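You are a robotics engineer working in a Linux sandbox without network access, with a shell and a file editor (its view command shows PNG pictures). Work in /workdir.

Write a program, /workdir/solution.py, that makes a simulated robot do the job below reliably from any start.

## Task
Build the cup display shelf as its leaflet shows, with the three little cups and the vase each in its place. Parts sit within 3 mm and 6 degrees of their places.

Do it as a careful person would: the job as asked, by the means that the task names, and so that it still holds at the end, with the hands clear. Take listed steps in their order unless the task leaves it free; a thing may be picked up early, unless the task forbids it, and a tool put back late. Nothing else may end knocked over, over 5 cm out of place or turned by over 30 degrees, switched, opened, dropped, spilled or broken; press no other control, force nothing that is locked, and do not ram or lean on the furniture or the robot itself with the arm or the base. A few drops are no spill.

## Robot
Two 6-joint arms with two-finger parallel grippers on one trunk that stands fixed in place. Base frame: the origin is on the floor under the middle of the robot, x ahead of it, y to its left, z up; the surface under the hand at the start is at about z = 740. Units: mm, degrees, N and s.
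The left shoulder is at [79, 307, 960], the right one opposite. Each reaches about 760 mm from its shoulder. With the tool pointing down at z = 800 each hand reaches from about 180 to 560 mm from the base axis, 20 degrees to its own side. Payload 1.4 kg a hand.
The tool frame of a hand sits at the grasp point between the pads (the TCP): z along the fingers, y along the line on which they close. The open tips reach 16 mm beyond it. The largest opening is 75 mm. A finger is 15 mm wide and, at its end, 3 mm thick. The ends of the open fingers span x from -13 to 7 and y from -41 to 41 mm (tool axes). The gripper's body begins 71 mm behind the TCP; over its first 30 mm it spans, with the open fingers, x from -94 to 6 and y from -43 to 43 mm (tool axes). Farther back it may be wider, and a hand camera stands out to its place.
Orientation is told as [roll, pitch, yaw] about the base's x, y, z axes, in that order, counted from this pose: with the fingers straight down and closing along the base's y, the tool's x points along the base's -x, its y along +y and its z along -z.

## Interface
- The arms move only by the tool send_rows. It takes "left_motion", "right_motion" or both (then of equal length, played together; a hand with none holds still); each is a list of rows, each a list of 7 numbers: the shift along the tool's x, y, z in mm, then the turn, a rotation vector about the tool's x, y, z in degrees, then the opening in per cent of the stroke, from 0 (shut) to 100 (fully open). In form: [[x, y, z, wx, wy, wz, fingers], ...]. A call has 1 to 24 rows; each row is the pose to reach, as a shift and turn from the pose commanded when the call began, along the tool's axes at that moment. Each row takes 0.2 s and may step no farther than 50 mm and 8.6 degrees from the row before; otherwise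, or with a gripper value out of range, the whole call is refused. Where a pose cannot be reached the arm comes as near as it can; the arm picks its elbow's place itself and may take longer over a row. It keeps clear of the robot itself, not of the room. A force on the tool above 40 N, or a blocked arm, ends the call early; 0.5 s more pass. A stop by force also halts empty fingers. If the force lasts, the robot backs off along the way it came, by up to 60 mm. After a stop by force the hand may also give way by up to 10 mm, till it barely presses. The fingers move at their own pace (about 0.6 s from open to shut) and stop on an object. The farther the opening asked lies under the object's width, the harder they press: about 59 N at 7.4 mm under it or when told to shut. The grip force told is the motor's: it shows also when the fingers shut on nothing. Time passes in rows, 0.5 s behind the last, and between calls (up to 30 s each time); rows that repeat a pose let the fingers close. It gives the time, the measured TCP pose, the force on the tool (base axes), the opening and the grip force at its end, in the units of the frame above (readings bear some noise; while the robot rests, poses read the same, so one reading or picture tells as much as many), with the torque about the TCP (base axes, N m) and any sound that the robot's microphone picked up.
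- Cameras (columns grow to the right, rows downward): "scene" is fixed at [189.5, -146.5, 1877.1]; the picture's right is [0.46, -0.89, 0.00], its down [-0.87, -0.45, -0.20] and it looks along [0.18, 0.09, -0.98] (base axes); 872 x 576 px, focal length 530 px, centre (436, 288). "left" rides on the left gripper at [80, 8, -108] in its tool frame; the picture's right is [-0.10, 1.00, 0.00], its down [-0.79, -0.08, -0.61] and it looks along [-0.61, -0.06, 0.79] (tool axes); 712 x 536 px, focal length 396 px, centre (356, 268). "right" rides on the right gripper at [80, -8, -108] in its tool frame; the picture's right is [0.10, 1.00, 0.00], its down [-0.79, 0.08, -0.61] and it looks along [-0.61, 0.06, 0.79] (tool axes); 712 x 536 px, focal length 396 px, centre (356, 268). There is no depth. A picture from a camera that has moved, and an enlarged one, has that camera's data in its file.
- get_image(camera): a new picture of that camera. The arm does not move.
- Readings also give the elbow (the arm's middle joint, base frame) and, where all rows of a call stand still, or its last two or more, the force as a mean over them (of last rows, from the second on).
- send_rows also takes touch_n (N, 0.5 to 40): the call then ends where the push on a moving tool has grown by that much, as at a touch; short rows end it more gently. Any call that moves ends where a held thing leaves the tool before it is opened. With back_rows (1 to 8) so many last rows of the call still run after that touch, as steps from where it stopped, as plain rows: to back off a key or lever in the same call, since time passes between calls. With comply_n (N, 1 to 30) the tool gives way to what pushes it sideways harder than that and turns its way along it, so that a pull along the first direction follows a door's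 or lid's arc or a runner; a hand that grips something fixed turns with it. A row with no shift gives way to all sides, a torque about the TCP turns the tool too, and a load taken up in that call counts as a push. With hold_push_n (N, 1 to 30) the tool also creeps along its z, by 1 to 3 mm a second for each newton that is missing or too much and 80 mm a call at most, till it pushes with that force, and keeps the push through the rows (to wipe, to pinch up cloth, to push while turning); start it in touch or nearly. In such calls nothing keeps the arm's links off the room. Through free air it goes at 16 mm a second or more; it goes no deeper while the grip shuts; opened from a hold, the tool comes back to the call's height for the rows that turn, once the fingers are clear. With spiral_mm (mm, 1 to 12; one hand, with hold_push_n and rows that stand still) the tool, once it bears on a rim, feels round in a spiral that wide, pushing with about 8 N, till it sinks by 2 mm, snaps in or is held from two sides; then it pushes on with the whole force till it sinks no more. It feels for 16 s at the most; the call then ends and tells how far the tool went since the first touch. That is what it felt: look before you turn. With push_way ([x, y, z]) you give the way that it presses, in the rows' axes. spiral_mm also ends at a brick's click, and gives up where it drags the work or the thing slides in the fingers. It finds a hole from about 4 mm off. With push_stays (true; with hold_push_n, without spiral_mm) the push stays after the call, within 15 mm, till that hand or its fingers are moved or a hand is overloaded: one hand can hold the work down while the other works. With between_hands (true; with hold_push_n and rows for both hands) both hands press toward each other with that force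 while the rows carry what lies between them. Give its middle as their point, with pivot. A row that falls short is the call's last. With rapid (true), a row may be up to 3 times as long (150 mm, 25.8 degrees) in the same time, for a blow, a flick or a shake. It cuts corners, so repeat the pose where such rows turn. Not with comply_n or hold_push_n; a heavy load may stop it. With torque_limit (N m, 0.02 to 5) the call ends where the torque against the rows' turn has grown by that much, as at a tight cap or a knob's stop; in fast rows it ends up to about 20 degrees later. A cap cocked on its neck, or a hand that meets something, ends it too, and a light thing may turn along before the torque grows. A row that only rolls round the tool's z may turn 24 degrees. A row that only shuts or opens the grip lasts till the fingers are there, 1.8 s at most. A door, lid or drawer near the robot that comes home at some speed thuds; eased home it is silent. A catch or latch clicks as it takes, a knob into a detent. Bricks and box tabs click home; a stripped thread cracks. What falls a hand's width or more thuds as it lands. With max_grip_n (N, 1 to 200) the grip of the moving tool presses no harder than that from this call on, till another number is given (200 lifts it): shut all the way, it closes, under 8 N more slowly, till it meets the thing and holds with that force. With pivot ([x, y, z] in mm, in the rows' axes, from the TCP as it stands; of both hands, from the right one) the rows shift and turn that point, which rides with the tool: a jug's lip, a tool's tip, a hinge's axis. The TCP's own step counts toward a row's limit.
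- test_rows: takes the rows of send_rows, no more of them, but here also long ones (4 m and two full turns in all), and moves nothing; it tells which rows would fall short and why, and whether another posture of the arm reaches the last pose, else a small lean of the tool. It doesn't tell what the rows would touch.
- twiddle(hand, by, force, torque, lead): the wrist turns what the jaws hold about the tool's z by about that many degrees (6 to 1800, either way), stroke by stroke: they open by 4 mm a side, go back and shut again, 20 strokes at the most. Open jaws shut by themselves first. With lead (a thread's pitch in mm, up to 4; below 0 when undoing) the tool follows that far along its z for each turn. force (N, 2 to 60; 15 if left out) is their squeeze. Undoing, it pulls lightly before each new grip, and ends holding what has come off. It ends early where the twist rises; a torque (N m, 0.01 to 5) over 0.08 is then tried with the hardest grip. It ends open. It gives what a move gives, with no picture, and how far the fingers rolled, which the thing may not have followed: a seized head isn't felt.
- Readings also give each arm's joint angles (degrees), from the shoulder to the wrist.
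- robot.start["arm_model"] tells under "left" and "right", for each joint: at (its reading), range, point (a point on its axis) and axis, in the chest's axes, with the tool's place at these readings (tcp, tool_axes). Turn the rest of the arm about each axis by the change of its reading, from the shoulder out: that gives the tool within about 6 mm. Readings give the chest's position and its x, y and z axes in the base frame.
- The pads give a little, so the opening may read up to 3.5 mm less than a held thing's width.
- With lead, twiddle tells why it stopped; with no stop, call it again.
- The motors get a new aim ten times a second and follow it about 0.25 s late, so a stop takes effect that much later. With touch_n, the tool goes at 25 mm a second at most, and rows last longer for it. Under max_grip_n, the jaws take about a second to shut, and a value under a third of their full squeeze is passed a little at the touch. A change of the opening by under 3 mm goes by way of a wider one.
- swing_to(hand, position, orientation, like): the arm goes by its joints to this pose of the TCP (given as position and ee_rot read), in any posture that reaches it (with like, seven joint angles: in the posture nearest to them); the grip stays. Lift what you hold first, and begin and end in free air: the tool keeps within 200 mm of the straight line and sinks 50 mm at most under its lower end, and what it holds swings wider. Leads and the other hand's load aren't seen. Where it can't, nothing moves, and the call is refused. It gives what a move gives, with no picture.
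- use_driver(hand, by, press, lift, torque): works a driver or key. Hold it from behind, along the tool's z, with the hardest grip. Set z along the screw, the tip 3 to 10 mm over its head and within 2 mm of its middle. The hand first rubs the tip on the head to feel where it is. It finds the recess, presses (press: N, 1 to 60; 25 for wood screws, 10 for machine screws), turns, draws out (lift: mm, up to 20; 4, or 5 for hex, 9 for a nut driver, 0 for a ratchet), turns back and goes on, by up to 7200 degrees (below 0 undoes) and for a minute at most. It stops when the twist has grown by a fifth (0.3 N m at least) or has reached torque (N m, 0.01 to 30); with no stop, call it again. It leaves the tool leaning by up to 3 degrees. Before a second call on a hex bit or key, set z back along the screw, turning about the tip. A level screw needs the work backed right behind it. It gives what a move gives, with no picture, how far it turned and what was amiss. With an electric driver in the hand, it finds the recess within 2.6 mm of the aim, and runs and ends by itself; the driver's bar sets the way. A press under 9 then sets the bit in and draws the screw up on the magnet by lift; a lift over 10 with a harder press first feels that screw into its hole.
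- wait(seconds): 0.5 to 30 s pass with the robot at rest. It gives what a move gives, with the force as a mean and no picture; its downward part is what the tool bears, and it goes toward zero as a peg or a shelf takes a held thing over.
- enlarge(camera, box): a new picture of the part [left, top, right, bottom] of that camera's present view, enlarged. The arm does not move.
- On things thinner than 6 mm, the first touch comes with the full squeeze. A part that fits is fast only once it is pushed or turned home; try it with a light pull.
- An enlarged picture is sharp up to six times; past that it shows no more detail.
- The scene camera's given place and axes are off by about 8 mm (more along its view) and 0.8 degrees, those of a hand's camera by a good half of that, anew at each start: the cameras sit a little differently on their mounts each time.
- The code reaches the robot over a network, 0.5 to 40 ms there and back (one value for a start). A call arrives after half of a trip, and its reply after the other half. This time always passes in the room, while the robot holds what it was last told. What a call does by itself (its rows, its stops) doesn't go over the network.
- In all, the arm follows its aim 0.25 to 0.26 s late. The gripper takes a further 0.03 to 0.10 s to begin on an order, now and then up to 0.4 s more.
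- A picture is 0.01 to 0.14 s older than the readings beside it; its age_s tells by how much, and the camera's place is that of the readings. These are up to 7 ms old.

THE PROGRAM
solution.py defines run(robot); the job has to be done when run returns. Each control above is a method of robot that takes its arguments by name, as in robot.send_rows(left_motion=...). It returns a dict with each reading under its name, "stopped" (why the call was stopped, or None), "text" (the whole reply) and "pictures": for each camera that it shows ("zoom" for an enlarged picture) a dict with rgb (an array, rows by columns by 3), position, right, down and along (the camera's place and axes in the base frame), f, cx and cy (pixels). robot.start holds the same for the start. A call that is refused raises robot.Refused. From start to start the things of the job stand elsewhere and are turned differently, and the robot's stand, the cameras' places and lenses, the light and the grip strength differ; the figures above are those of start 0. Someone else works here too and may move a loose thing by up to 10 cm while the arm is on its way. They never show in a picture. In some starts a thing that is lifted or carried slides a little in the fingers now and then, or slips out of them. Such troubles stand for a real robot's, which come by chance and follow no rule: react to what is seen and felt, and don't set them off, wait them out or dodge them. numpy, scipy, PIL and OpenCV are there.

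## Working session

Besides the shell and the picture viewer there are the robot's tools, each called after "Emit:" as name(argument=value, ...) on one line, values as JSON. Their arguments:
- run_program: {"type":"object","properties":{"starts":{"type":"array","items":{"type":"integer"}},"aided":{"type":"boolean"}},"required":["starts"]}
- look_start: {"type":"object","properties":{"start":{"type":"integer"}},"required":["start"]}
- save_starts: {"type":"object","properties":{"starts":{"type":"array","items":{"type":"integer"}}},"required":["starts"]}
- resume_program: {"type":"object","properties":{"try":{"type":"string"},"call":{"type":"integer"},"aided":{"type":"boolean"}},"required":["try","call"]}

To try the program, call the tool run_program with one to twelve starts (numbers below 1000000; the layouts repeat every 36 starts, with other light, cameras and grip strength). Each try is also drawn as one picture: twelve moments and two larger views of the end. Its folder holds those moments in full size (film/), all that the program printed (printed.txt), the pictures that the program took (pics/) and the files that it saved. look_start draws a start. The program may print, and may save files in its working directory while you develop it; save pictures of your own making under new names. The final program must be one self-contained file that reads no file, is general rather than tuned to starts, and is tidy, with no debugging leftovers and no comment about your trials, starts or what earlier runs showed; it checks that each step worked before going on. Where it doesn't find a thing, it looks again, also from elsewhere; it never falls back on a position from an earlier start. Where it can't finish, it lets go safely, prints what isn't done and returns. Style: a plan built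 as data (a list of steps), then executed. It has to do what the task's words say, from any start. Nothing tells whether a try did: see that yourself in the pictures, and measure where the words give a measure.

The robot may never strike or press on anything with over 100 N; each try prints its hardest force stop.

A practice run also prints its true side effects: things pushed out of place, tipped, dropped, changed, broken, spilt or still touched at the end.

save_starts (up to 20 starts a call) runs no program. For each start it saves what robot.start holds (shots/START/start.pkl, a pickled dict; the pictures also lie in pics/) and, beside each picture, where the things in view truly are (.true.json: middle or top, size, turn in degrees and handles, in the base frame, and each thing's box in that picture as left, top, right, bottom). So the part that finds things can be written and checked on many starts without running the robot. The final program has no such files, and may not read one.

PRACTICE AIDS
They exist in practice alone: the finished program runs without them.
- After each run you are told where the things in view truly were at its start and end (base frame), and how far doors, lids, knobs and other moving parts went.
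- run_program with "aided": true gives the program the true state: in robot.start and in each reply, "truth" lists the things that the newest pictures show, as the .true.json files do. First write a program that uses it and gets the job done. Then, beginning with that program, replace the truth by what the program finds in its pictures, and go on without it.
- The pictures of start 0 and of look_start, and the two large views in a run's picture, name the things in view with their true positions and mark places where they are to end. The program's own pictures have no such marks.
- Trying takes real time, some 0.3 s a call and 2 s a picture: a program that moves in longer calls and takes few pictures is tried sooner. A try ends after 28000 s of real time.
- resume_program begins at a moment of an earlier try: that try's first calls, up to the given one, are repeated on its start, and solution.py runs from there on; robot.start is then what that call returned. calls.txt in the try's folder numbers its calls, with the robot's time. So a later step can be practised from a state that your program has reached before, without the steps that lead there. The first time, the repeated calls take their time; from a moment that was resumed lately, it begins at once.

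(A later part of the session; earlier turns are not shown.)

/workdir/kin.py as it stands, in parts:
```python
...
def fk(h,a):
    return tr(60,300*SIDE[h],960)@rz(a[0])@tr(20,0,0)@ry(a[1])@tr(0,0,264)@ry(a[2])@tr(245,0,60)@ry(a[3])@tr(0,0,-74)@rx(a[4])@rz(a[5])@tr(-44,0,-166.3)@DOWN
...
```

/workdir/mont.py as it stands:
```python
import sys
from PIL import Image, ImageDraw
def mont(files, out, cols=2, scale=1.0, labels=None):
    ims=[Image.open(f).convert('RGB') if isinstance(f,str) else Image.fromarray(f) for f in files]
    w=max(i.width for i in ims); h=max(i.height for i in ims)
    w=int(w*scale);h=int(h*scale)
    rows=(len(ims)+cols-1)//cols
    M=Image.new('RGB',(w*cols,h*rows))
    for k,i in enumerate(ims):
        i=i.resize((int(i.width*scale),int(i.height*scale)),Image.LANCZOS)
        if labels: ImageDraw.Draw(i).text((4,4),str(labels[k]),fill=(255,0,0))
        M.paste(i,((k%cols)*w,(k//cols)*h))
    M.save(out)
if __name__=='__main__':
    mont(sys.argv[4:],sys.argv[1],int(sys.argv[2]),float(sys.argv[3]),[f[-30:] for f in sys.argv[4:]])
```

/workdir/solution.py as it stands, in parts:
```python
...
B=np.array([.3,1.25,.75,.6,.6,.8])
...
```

View /workdir/tmp/v.png

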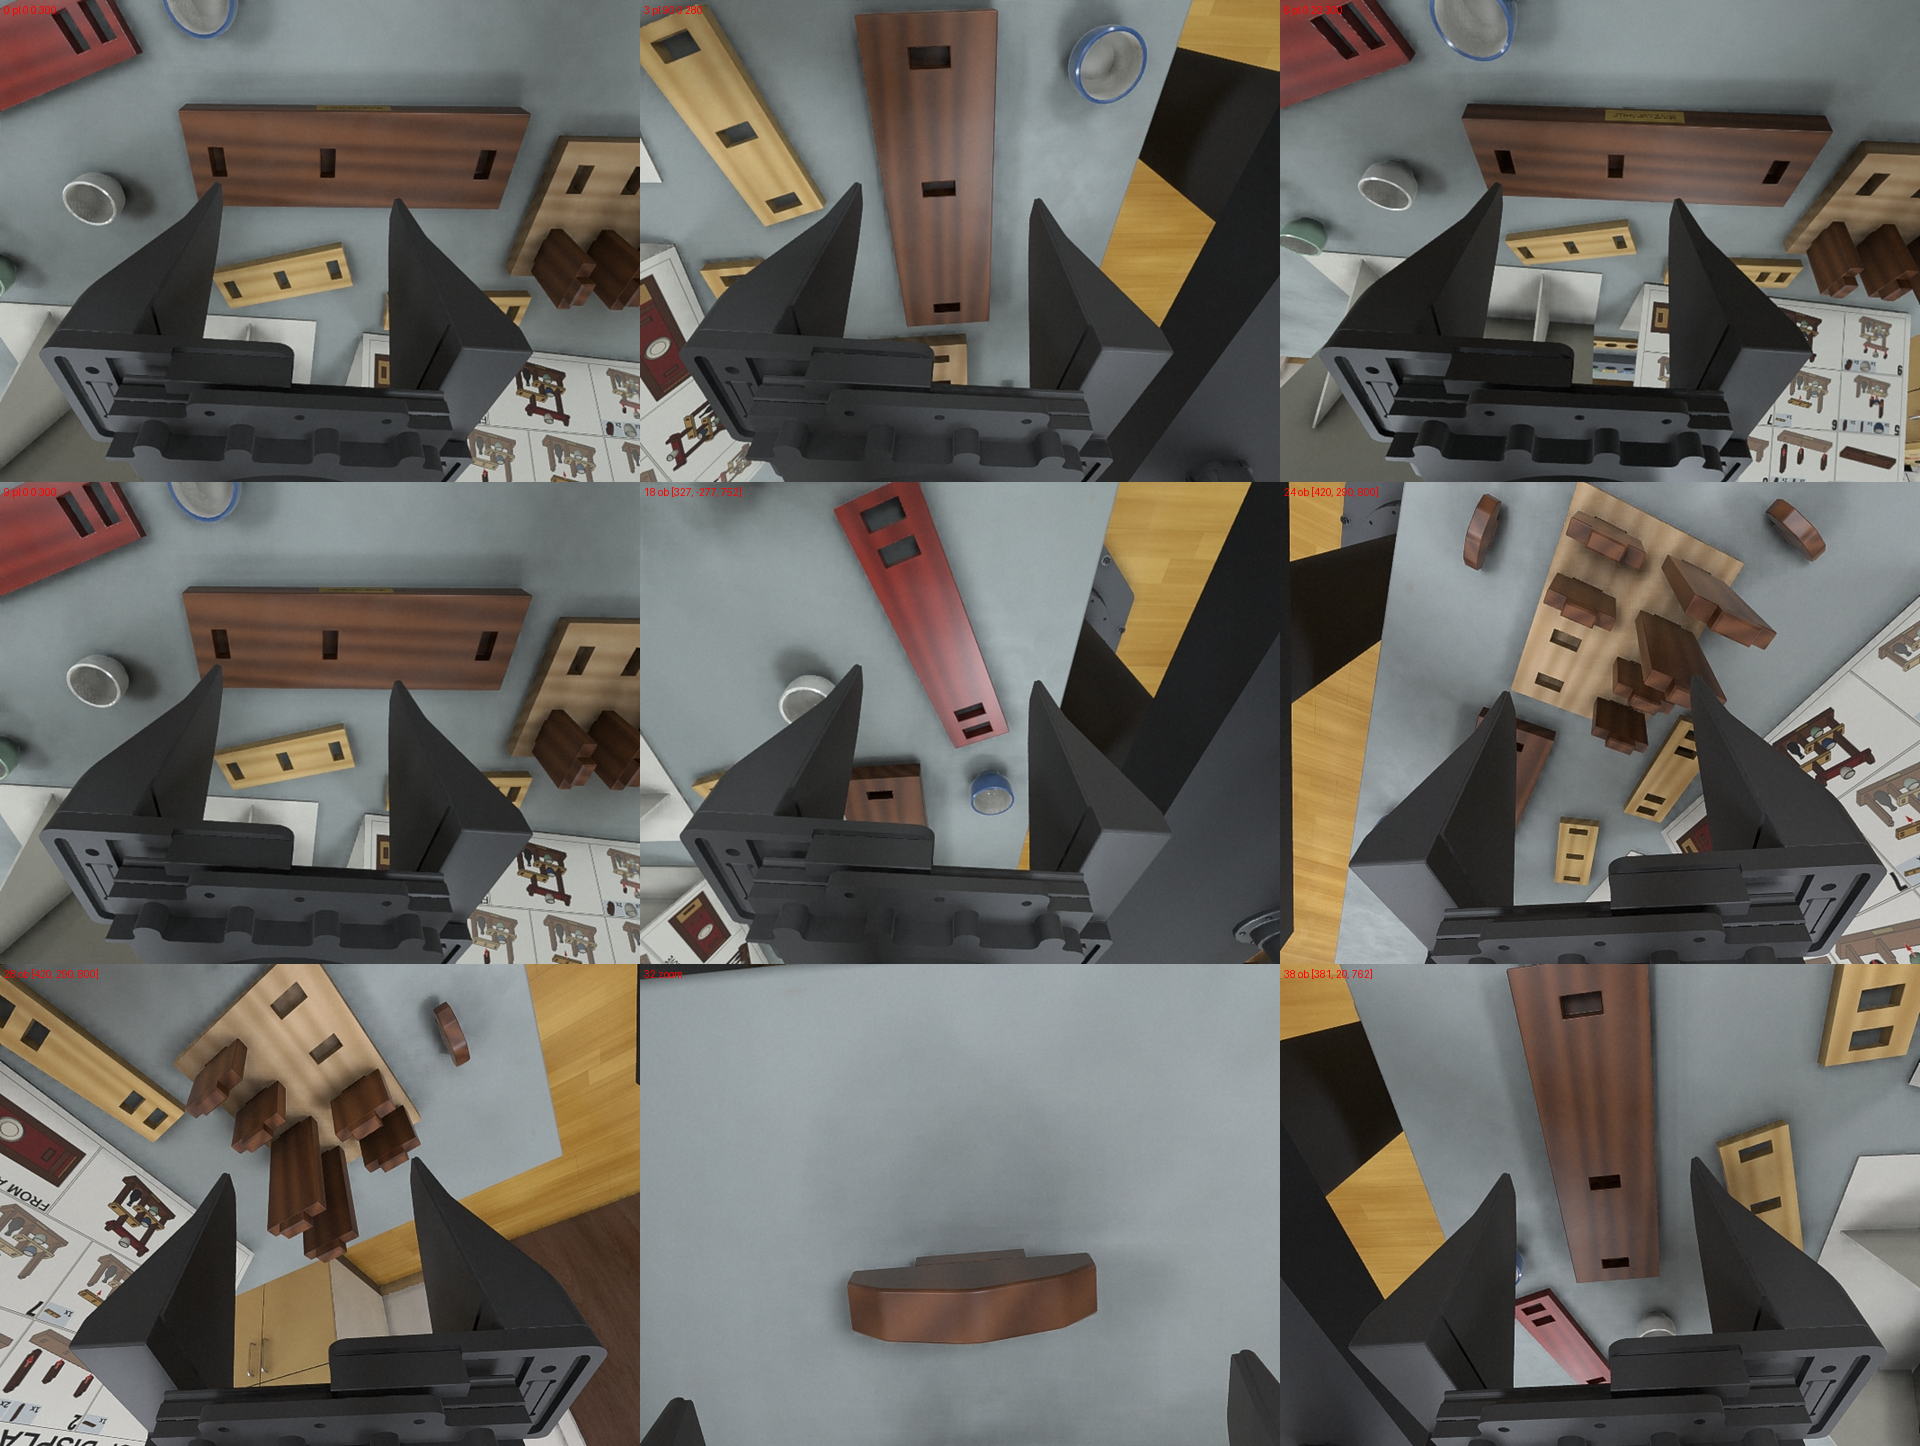

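```bash
cd /workdir; df -h . | tail -1; python - <<'E'
import pickle
from mont import mont
A=pickle.load(open('runs/006_start8/log.pkl','rb')); B=pickle.load(open('runs/006_start3/log.pkl','rb'))
mont([A[0]['pic']['rgb'],A[1]['pic']['rgb'],A[2]['pic']['rgb'],B[0]['pic']['rgb'],B[8]['pic']['rgb'],B[9]['pic']['rgb']],'tmp/v.png',3,0.72)
print([ (l['pic']['rgb'].shape,l['pic']['f']) for l in A+B])
E
cat t8.py | head -40; tail -5 runs/007_start3/calls.txt; ls runs/004_start3/pics | head -5; ls runs/004_start3/pics | tail -3
```

```text
/dev/vda        252G  1.7G   80G   3% /
[((576, 872, 3), 1150.0), ((576, 872, 3), 1150.0), ((576, 872, 3), 1150.0), ((576, 872, 3), 4747.6), ((576, 872, 3), 1725.0), ((576, 872, 3), 2532.1), ((576, 872, 3), 5655.7), ((576, 872, 3), 8440.3), ((576, 872, 3), 7596.2), ((576, 872, 3), 5749.9), ((536, 712, 3), 396.5), ((536, 712, 3), 1176.2), ((536, 712, 3), 1176.2), ((536, 712, 3), 396.5), ((536, 712, 3), 1280.2)]
from kin import *
import pickle,glob
for f in sorted(glob.glob('runs/*/log.pkl'))[-2:]:
    L=pickle.load(open(f,'rb')); print(f)
    if 'target' not in L[0]: continue
    for tag in ('go','dither1','dither2','wait'):
        E=np.array([l['q']-l['target'] for l in L if l['tag']==tag]); P=np.array([(fk('right',l['q'])-fk('right',l['target']))[:3,3] for l in L if l['tag']==tag])
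        print(tag,E.mean(0),E.std(0),P.mean(0),P.std(0))
    C=[l for l in L if l['tag']=='creep']
    for n in range(3):
        c=C[8*n:8*n+8]; s=np.sign(c[-1]['cmd'][0]-c[0]['target'])
        for j in (0,3,4,5): print(j,s[j],np.array([(l['q'][j]-c[0]['before'][j])*s[j] for l in c]),'lag',np.array([(l['cmd'][0][j]-l['q'][j])*s[j] for l in c]))
100 172.5 s send_rows
101 173.3 s send_rows
102 174.0 s send_rows
103 174.8 s send_rows
104 175.6 s send_rows
000_left.json
000_left.png
000_right.json
000_right.png
000_scene.json
092_left.png
093_scene.json
093_scene.png
```

View /workdir/tmp/v.png

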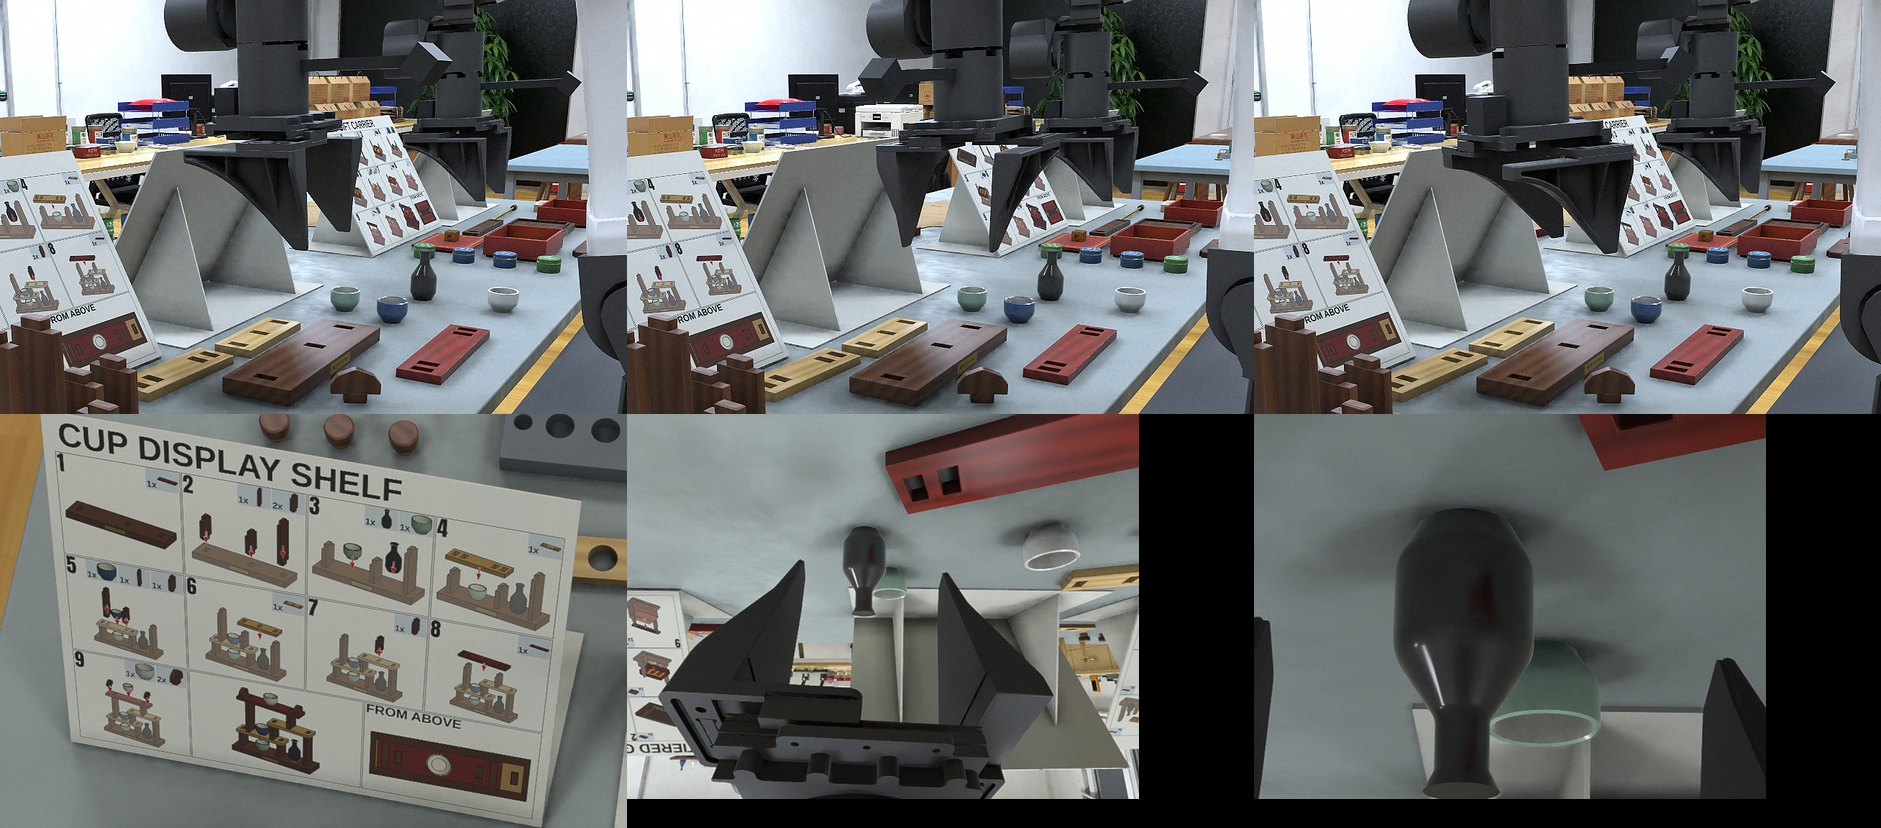

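```bash
cd /workdir; python - <<'E'
import pickle
from mont import mont
A=pickle.load(open('runs/004_start3/log.pkl','rb')); B=pickle.load(open('runs/006_start8/log.pkl','rb'))
mont([A[i]['pic']['rgb'] for i in (10,22,26,30,39)]+[B[4]['pic']['rgb'][:536,:712]],'tmp/v.png',3,0.9)
E
```

```text
(no output)
```

View /workdir/tmp/v.png

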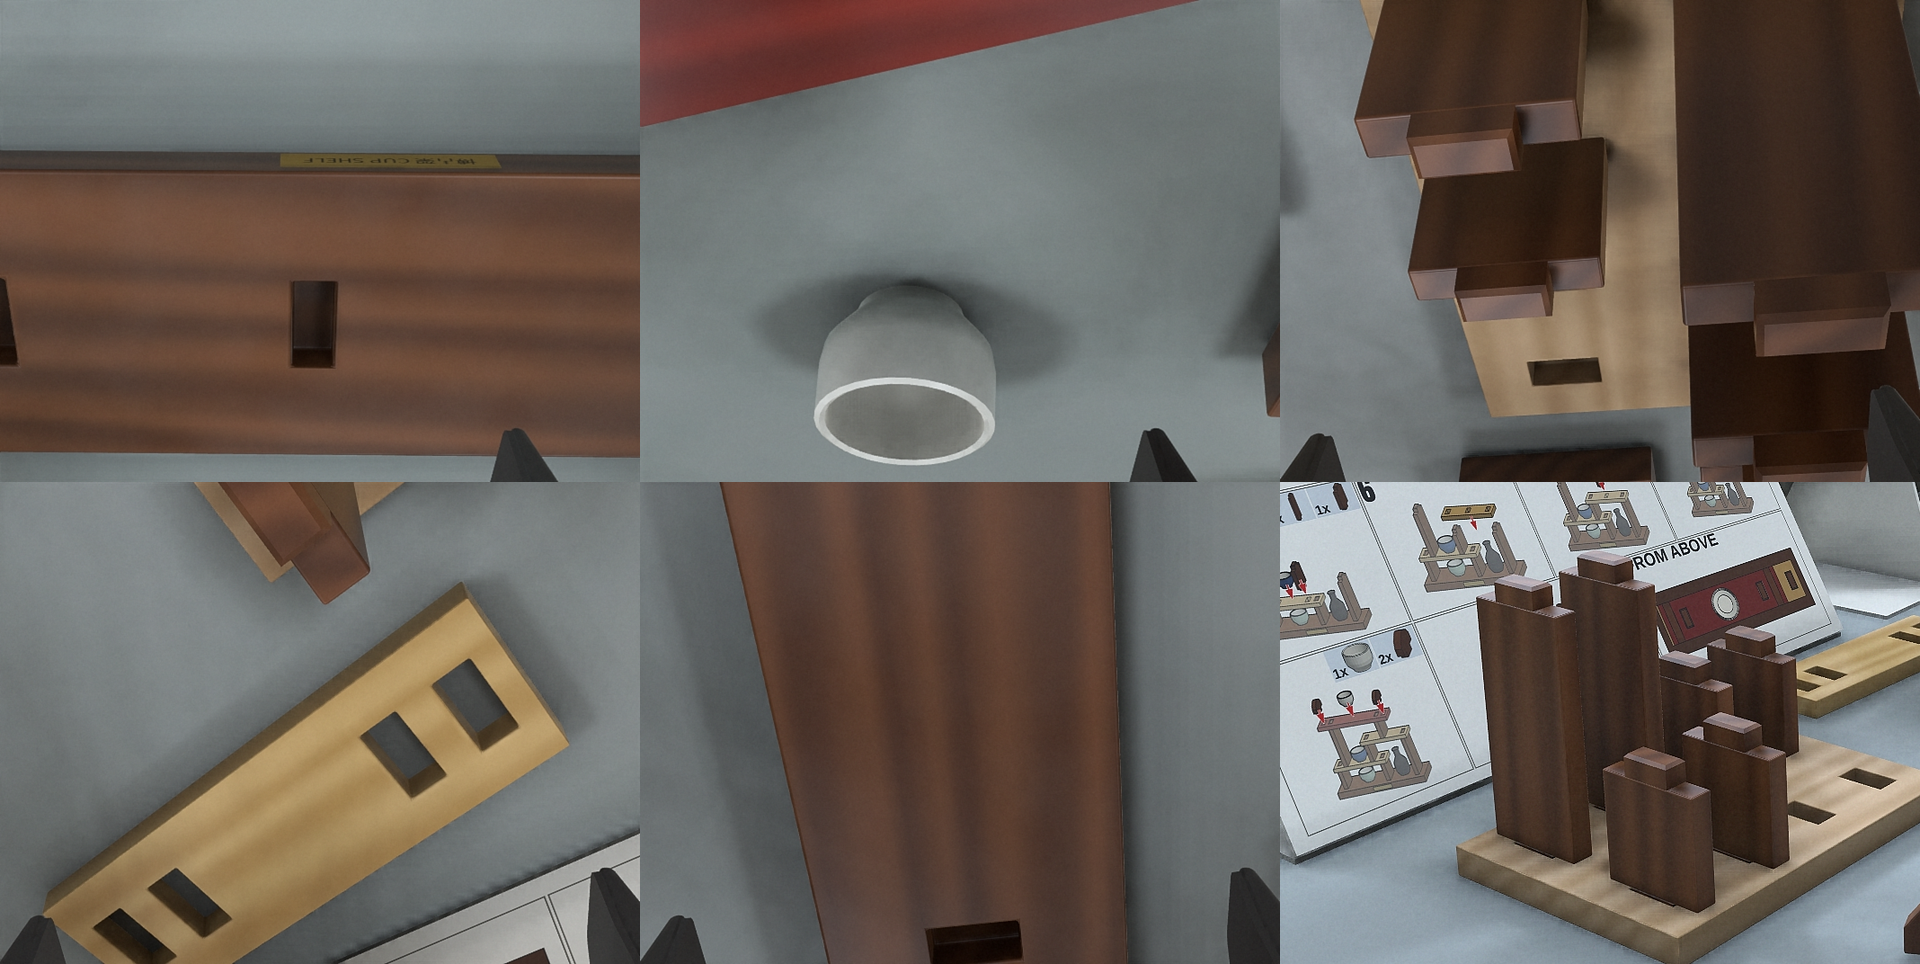

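```bash
mkdir -p /workdir/src; cd /workdir
cat > src/a_geom.py <<'E'
"""Builds the cup display shelf of the leaflet with a two-armed robot.

Every part is known by its shape.  A Kalman filter holds the poses of the parts together with the
errors of the arms and cameras, and is fed by fitting the parts' edges to pictures.  The leaflet is
a list of steps; for each part a grasp and a free path are planned, the part is carried to its
place and eased home, and the result is looked at before the next part is fetched.

Units: mm and degrees.  Poses are 4 x 4 matrices in the robot's base frame.
"""
import itertools

import cv2
import numpy as np
from scipy.spatial import ConvexHull
from scipy.spatial.transform import Rotation

cv2.setNumThreads(1)

TABLE = 740.0
DEG = np.pi / 180
X, Y, Z = 0, 1, 2


# ---------------------------------------------------------------- poses

def shift(x, y, z):
    T = np.tile(np.eye(4), np.broadcast(x, y, z).shape + (1, 1))
    T[..., 0, 3], T[..., 1, 3], T[..., 2, 3] = x, y, z
    return T


def turn(axis, angle):
    c, s = np.cos(np.multiply(angle, DEG)), np.sin(np.multiply(angle, DEG))
    T = np.tile(np.eye(4), c.shape + (1, 1))
    i, j = (axis + 1) % 3, (axis + 2) % 3
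    T[..., i, i], T[..., i, j], T[..., j, i], T[..., j, j] = c, -s, s, c
    return T


def inv(T):
    out = np.zeros_like(T)
    out[..., :3, :3] = np.swapaxes(T[..., :3, :3], -1, -2)
    out[..., :3, 3:] = -out[..., :3, :3] @ T[..., :3, 3:]
    out[..., 3, 3] = 1
    return out


def motion(v):
    """The pose change of a shift and a rotation vector."""
    T = shift(*v[:3])
    T[:3, :3] = Rotation.from_rotvec(np.array(v[3:], float) * DEG).as_matrix()
    return T


def between(A, B):
    """The shift and rotation vector that lead from pose A to pose B, in A's axes."""
    D = inv(A) @ B
    return np.concatenate([D[..., :3, 3], Rotation.from_matrix(D[..., :3, :3]).as_rotvec() / DEG], -1)


def adjoint(T):
    """Turns a small motion told in the frame T into the same motion told in T's parent frame."""
    A = np.zeros((6, 6))
    A[:3, :3] = A[3:, 3:] = T[:3, :3]
    A[:3, 3:] = np.cross(T[:3, 3], T[:3, :3].T).T * DEG
    return A


def moved(T, points):
    return points @ np.swapaxes(T[..., :3, :3], -1, -2) + T[..., None, :3, 3]


def length(v):
    return np.sqrt((v * v).sum(-1))


def unit(v):
    return v / np.maximum(length(v), 1e-9)[..., None]


def grid(*axes):
    return np.array(list(itertools.product(*axes)), float)


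def ring(radius, z, count):
    a = np.arange(count) * 2 * np.pi / count
    return np.c_[radius * np.cos(a), radius * np.sin(a), np.full(count, z)]


# ---------------------------------------------------------------- the arms' kinematics

SIDES = {'left': 1, 'right': -1}
DOWN = np.diag([-1.0, 1, -1, 1])
LINKS = [shift(0, 0, 0), shift(20, 0, 0), shift(0, 0, 264), shift(245, 0, 60), shift(0, 0, -74), shift(0, 0, 0)]
AXES = [Z, Y, Y, Y, X, Z]
FLANGE = shift(-44, 0, -166.3) @ DOWN
LOWEST = np.array([-120, -88, -88, -178, -88, -118.0])
HIGHEST = np.array([120, 118, 85, -2, 88, 118.0])


def frames(side, q):
    """The frames of the six joints and of the tool at the joint angles q."""
    T, out = shift(60, 300 * side, 960), []
    for j in range(6):
        T = T @ LINKS[j] @ turn(AXES[j], q[..., j])
        out.append(T)
    return out + [T @ FLANGE]


def tool_pose(side, q):
    return frames(side, q)[-1]


def joint_angles(side, T):
    """The joint angles for tool poses; NaN where the arm is too short."""
    wrist = (T @ inv(FLANGE))[..., :3, 3] - [60, 300 * side, 960]
    swing = np.arctan2(wrist[..., 1], wrist[..., 0]) / DEG
    R = turn(Z, -swing) @ T @ DOWN
    pitch = np.arctan2(R[..., 0, 2], R[..., 2, 2])
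    pitch = np.where(pitch > 2.0, pitch - 2 * np.pi, pitch)
    lean = -np.arcsin(np.clip(R[..., 1, 2], -1, 1))
    roll = np.arctan2(R[..., 1, 0], R[..., 1, 1])
    r = length(wrist[..., :2]) - 20 + 74 * np.sin(pitch)
    z = wrist[..., 2] + 74 * np.cos(pitch)
    span, upper, fore = np.hypot(r, z), 264, np.hypot(245, 60)
    with np.errstate(invalid='ignore'):
        shoulder = np.arctan2(r, z) - np.arccos((upper ** 2 + span ** 2 - fore ** 2) / (2 * upper * span))
        elbow = np.arccos((span ** 2 - upper ** 2 - fore ** 2) / (2 * upper * fore)) - np.arctan2(245, 60)
    return np.stack([swing * DEG, shoulder, elbow, pitch - shoulder - elbow, lean, roll], -1) / DEG


def jacobian(side, q):
    """The tool's motion, in its own axes, for one degree of each joint."""
    *joints, tool = frames(side, q)
    return np.array([adjoint(inv(tool) @ F)[:, 3 + axis] for F, axis in zip(joints, AXES)]).T


def room_to_limits(q):
    """How many degrees the joint nearest to its limit has left; negative if out of reach."""
    room = np.minimum(q - LOWEST, HIGHEST - q)
    room[..., 2] = np.minimum(room[..., 2], q[..., 2] + 66)
    return np.nan_to_num(room.min(-1), nan=-99)
E
cat > src/b_shapes.py <<'E'


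# ---------------------------------------------------------------- shapes

class Solid:
    """The convex hull of some points."""

    def __init__(self, points):
        hull = ConvexHull(points)
        self.corners = np.asarray(points, float)[hull.vertices]
        self.planes = np.unique(hull.equations.round(5), axis=0)
        self.centre = (self.corners.min(0) + self.corners.max(0)) / 2
        self.radius = length(self.corners - self.centre).max()

    def distance(self, points):
        return (points @ self.planes[:, :3].T + self.planes[:, 3]).max(-1)

    def blocks(self, eye, points, grow):
        """Whether the solid, grown by so much, lies between the eye and each point."""
        start = self.planes[:, :3] @ eye + self.planes[:, 3] - grow
        slope = (points - eye) @ self.planes[:, :3].T
        t = -start / np.where(slope == 0, 1e-9, slope)
        return np.where(slope < 0, t, 0).max(1) < np.where(slope >= 0, t, 1).min(1).clip(max=1)


def box(xs, ys, zs):
    return Solid(grid(xs, ys, zs))


def loop(points):
    return np.stack([points, np.roll(points, -1, 0)], 1)


def rectangle(x, half_x, half_y, z):
    return loop(np.array([(x - half_x, -half_y, z), (x + half_x, -half_y, z),
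                          (x + half_x, half_y, z), (x - half_x, half_y, z)], float))


HALF_TURN = turn(Z, 180)
SLOT = (6.45, 13.4)
TENON = 11.0


class Shape:
    """A part's form.  Its origin lies in the middle of the face that it rests on when in place.

    solids: convex pieces; edges: straight edges that show in pictures; skin: points on its surface;
    twins: the turns that leave it looking the same; grips: (point, closing axis, width).
    """
    profile = None
    squeeze = 55.0
    tenon = 0.0

    def finish(self, colour, solids, edges, twins, grips):
        self.colour, self.solids, self.twins, self.grips = colour, solids, np.array(twins), grips
        self.edges = np.concatenate(edges) if edges else np.zeros((0, 2, 3))
        self.corners = np.concatenate([s.corners for s in solids])
        low, high = self.corners.min(0), self.corners.max(0)
        self.centre, self.size, self.top = (low + high) / 2, high - low, high[2]
        self.radius = length(self.corners - self.centre).max()
        points = grid(*[np.linspace(a, b, int((b - a) / 3) + 2) for a, b in zip(low + 0.2, high - 0.2)])
        points = points[np.abs(self.distance(points) + 0.5) < 0.6]
        self.skin = points[np.unique(np.floor(points / 9), axis=0, return_index=True)[1]]
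        self.skin = np.r_[self.skin, Solid(self.corners).corners]

    def distance(self, points):
        return np.min([s.distance(points) for s in self.solids], 0)


class Slab(Shape):
    """A board with slots along its middle line."""

    def __init__(self, colour, size, slots, foot=0.0):
        x, y, h = size[0] / 2, size[1] / 2, size[2]
        self.slots = slots
        bounds = [-x] + [s + d for s in slots for d in (-SLOT[0], SLOT[0])] + [x]
        solids = [box((-x, x), (side * SLOT[1], side * y), (0, h)) for side in (-1, 1)]
        solids += [box(ends, (-y, y), (0, h)) for ends in zip(bounds[::2], bounds[1::2])]
        top, bottom = rectangle(0, x - 0.1, y - 0.1, h - 0.1), rectangle(0, x - 0.1, y - 0.1, foot)
        edges = [top, bottom, np.stack([top[:, 0], bottom[:, 0]], 1)]
        edges += [rectangle(s, *SLOT, z) for s in slots for z in ([h] if foot else [h, 0])]
        self.finish(colour, solids, edges, [np.eye(4)], [])


class Board(Slab):
    """A shelf board: gripped across its width, or lengthwise with a finger in a slot."""

    def __init__(self, colour, long, slots):
        super().__init__(colour, (long, 56, 12), slots)
        over = shift(0, 0, 12) @ turn(X, 180)
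        self.twins = np.array([np.eye(4), HALF_TURN, over, over @ HALF_TURN])
        self.grips = [((x, 0, 6), Y, 56) for x in (0, -20, 20, -40, 40, -60, 60)]
        starts = [-long / 2] + [s + SLOT[0] for s in slots]
        ends = [s - SLOT[0] for s in slots] + [long / 2]
        self.grips += [(((a + b) / 2, 0, 6), X, b - a) for a in starts for b in ends if 5 < b - a < 69]


def tenon_shape(root, tip):
    """The solid and the edges of a tenon that reaches from one height to another."""
    neck = tip - np.sign(tip - root)
    base, rim = rectangle(0, 6, 13, root), rectangle(0, 6, 13, neck)
    end = rectangle(0, 5, 12, tip)
    solid = Solid(np.r_[base[:, 0], rim[:, 0], end[:, 0]])
    return solid, [rectangle(0, 5.6, 12.6, (tip * 3 + neck * 2) / 5), np.stack([base[:, 0], rim[:, 0]], 1), base[::2]]


def plate_edges(outline):
    """The edges of a plate 12 mm thick with this open outline of (y, z) points."""
    front, back = [np.c_[np.full(len(outline), x), outline] for x in (-5.9, 5.9)]
    return [loop(front)[:-1], loop(back)[:-1], np.stack([front, back], 1)[1:-1]]


class Upright(Shape):
    tenon = TENON

    def __init__(self, high):
        self.high = high
        solids, edges = [box((-6, 6), (-28, 28), (0, high))], []
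        for root, tip in ((0, -TENON), (high, high + TENON)):
            solid, lines = tenon_shape(root, tip)
            solids, edges = solids + [solid], edges + lines
        for s in (-1, 1):
            edges += plate_edges([(13 * s, 0.1), (27.9 * s, 0.1), (27.9 * s, high - 0.1), (13 * s, high - 0.1)])
        over = shift(0, 0, high) @ turn(X, 180)
        heights = sorted({10, 25, high / 2, high - 25, high - 10})
        grips = [((0, 0, z), axis, width) for z in heights for axis, width in ((X, 12), (Y, 56))]
        self.finish('brown', solids, edges, [np.eye(4), HALF_TURN, over, over @ HALF_TURN], grips)


class Crest(Shape):
    tenon = TENON

    def __init__(self):
        half = [(13, 0.1), (27.9, 0.1), (27.9, 12), (20, 21.5)]
        outline = half + [(0, 29.6)] + [(-y, z) for y, z in half[::-1]]
        solid, edges = tenon_shape(0, -TENON)
        body = Solid([(x, y, z) for x in (-6, 6) for y, z in outline])
        grips = [((0, 0, 14), X, 12), ((0, 0, 6), Y, 56)]
        self.finish('brown', [body, solid], edges + plate_edges(outline), [np.eye(4), HALF_TURN], grips)


class Vessel(Shape):
    """A turned cup or vase; pieces are runs of (radius, height), each of them convex."""
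    squeeze = 20.0

    def __init__(self, colour, pieces, rims, grips):
        self.profile = np.concatenate([loop(np.array(p, float))[:-1] for p in pieces])
        self.rims = rims
        solids = [Solid(np.concatenate([ring(r, z, 16) for r, z in p])) for p in pieces]
        self.finish(colour, solids, [], turn(Z, np.arange(0, 360, 15)), [((0, 0, z), Y, w) for z, w in grips])

    def outline(self, eye):
        """The rims and the outline as seen from the eye, as short straight edges."""
        edges = [loop(ring(r, z, 28)) for r, z in self.rims]
        away, bearing = np.hypot(eye[0], eye[1]) + 1e-6, np.arctan2(eye[1], eye[0])
        (r0, z0), (r1, z1) = self.profile[:, 0].T, self.profile[:, 1].T
        graze = (r0 + (r1 - r0) / (z1 - z0) * (eye[2] - z0)) / away
        spread = np.arccos(graze.clip(-1, 1))
        for side in (-1, 1):
            a = bearing + side * spread
            for i in range(len(a)):
                if abs(graze[i]) < 1:
                    edges.append([[(r * np.cos(a[i]), r * np.sin(a[i]), z) for r, z in self.profile[i]]])
                start = a[i - 1] if i else bearing
                arc = np.linspace(start, a[i], int(abs(a[i] - start) / 0.25) + 2)
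                edges.append(loop(np.c_[r0[i] * np.cos(arc), r0[i] * np.sin(arc), z0[i] + 0 * arc])[:-1])
        return np.concatenate(edges)


def cup(colour):
    return Vessel(colour, [[(13.5, 0), (14, 4)], [(14, 4), (20.8, 13), (22, 32)]], [(22, 32), (19.7, 32)], [(23, 43)])


PLINTH = Slab('brown', (280, 88, 22), (-115, 20, 115), foot=3.0)
SHORT, TALL, CREST = Upright(55), Upright(122), Crest()
FOUR_SLOT = Board('yellow', 165, (-67.5, -42.5, 42.5, 67.5))
THREE_SLOT = Board('yellow', 150, (-60, 0, 60))
TOP_BOARD = Board('red', 219, (-95.5, -72.5, 72.5, 95.5))
GREEN_CUP, BLUE_CUP, WHITE_CUP = cup('green'), cup('blue'), cup('white')
VASE = Vessel('black', [[(13, 0), (21, 14), (21, 42), (7.5, 62)], [(7.5, 62), (7.5, 76)], [(7.5, 76), (10.5, 82)]],
              [(10.5, 82)], [(68, 15), (33, 42)])

HOLDER_SLOTS = {(x, y): None for x in (-75, -25, 25, 75) for y in (-40, 40)}
HOLDER_SLOTS.update({(-75, -40): SHORT, (-25, -40): SHORT, (25, 40): SHORT, (75, 40): SHORT,
                     (-75, 40): TALL, (-25, 40): TALL})
HOLDER = Slab('pale', (200, 150, 16), ())
HOLDER.edges = np.concatenate([HOLDER.edges] + [rectangle(x, 6.6, 13.6, 16) + (0, y, 0) for x, y in HOLDER_SLOTS])


# ---------------------------------------------------------------- the gripper, in the tool's frame

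def finger_piece(*levels):
    """A piece of the +y finger from (z, near x, far x, inner y, outer y) levels; y counts from the pad."""
    return np.array([(x, y, z) for z, near, far, inner, outer in levels for x in (near, far) for y in (inner, outer)])


FINGER = [finger_piece((16, 2, -8, 0, 2.5), (13, 4, -11, 0, 3), (-11, 4, -31, 0.5, 7.6)),
          finger_piece((-11, 4, -31, 0.5, 7.6), (-30, 4, -49, 1.8, 15.8), (-47, 4, -70, 1.8, 23.2)),
          finger_piece((-47, 4, -74, 1.8, 23.2), (-57, 6, -98, 1.8, 23), (-66, 6.5, -98, 1.8, 23))]
FINGER_SOLIDS = {1: [Solid(p) for p in FINGER], -1: [Solid(p * (1, -1, 1)) for p in FINGER]}
FINGER_EDGES = np.array([[(4.04, 2.48, 14.69), (3.49, 7.53, -10.72)], [(3.49, 7.53, -10.72), (3.38, 23.16, -47.56)],
                         [(3.38, 23.16, -47.56), (6.5, 22.77, -62.54)], [(1.55, -0.04, 16), (-7.15, -0.12, 15.69)],
                         [(-7.15, -0.12, 15.69), (-19.73, -0.11, 1.58)], [(-19.73, -0.11, 1.58), (-47.63, 1.82, -29.3)]])
PALM = box((-98, 7), (-50, 50), (-88, -59))
PAD = np.array([-3.0, 0, 8])
MOUNTS = {'left': motion([79.6, 7.9, -108.5, -28.44, -31.38, 91.75]),
          'right': motion([79.3, -7.8, -108.5, -30.58, -27.72, 81.06])}
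E
cat > build.py <<'E'
import glob,sys,os
os.chdir('/workdir')
core=''.join(open(f).read() for f in sorted(glob.glob('src/[a-y]_*.py')))
open('core.py','w').write(core)
if len(sys.argv)>1:
    tail='' if sys.argv[1]=='final' else open(sys.argv[1]).read()
    open('solution.py','w').write(core+tail)
print(len(core.splitlines()),'lines')
E
python build.py; python - <<'E'
import time; t=time.time()
from core import *
print(time.time()-t)
import kin
q=np.array([10,30,-10,-50,20,70.])
print(abs(tool_pose(1,q)-kin.fk('left',q)).max(), joint_angles(1,tool_pose(1,q)))
J=jacobian(1,q); print(abs(J-np.array([between(tool_pose(1,q),tool_pose(1,q+0.01*e))*100 for e in np.eye(6)]).T).max())
for s in (PLINTH,SHORT,TALL,CREST,FOUR_SLOT,GREEN_CUP,VASE,HOLDER): print(len(s.skin),len(s.edges),[len(x.planes) for x in s.solids])
print([ (g[0][0],g[2]) for g in FOUR_SLOT.grips])
E
```

```text
349 lines
0.5442218780517578
0.0 [ 10.  30. -10. -50.  20.  70.]
0.0006712803988677685
732 24 [6, 6, 6, 6, 6, 6]
160 36 [6, 10, 10]
272 36 [6, 10, 10]
82 33 [9, 10]
312 44 [6, 6, 6, 6, 6, 6, 6]
120 0 [18, 34]
176 0 [50, 18, 18]
872 44 [6, 6, 6]
[(0, 56), (-20, 56), (20, 56), (-40, 56), (40, 56), (-60, 56), (60, 56), (-78.225, 8.549999999999997), (-65.725, 33.55), (-55.0, 12.099999999999994), (55.0, 12.099999999999994), (65.725, 33.55), (78.225, 8.549999999999997)]
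```

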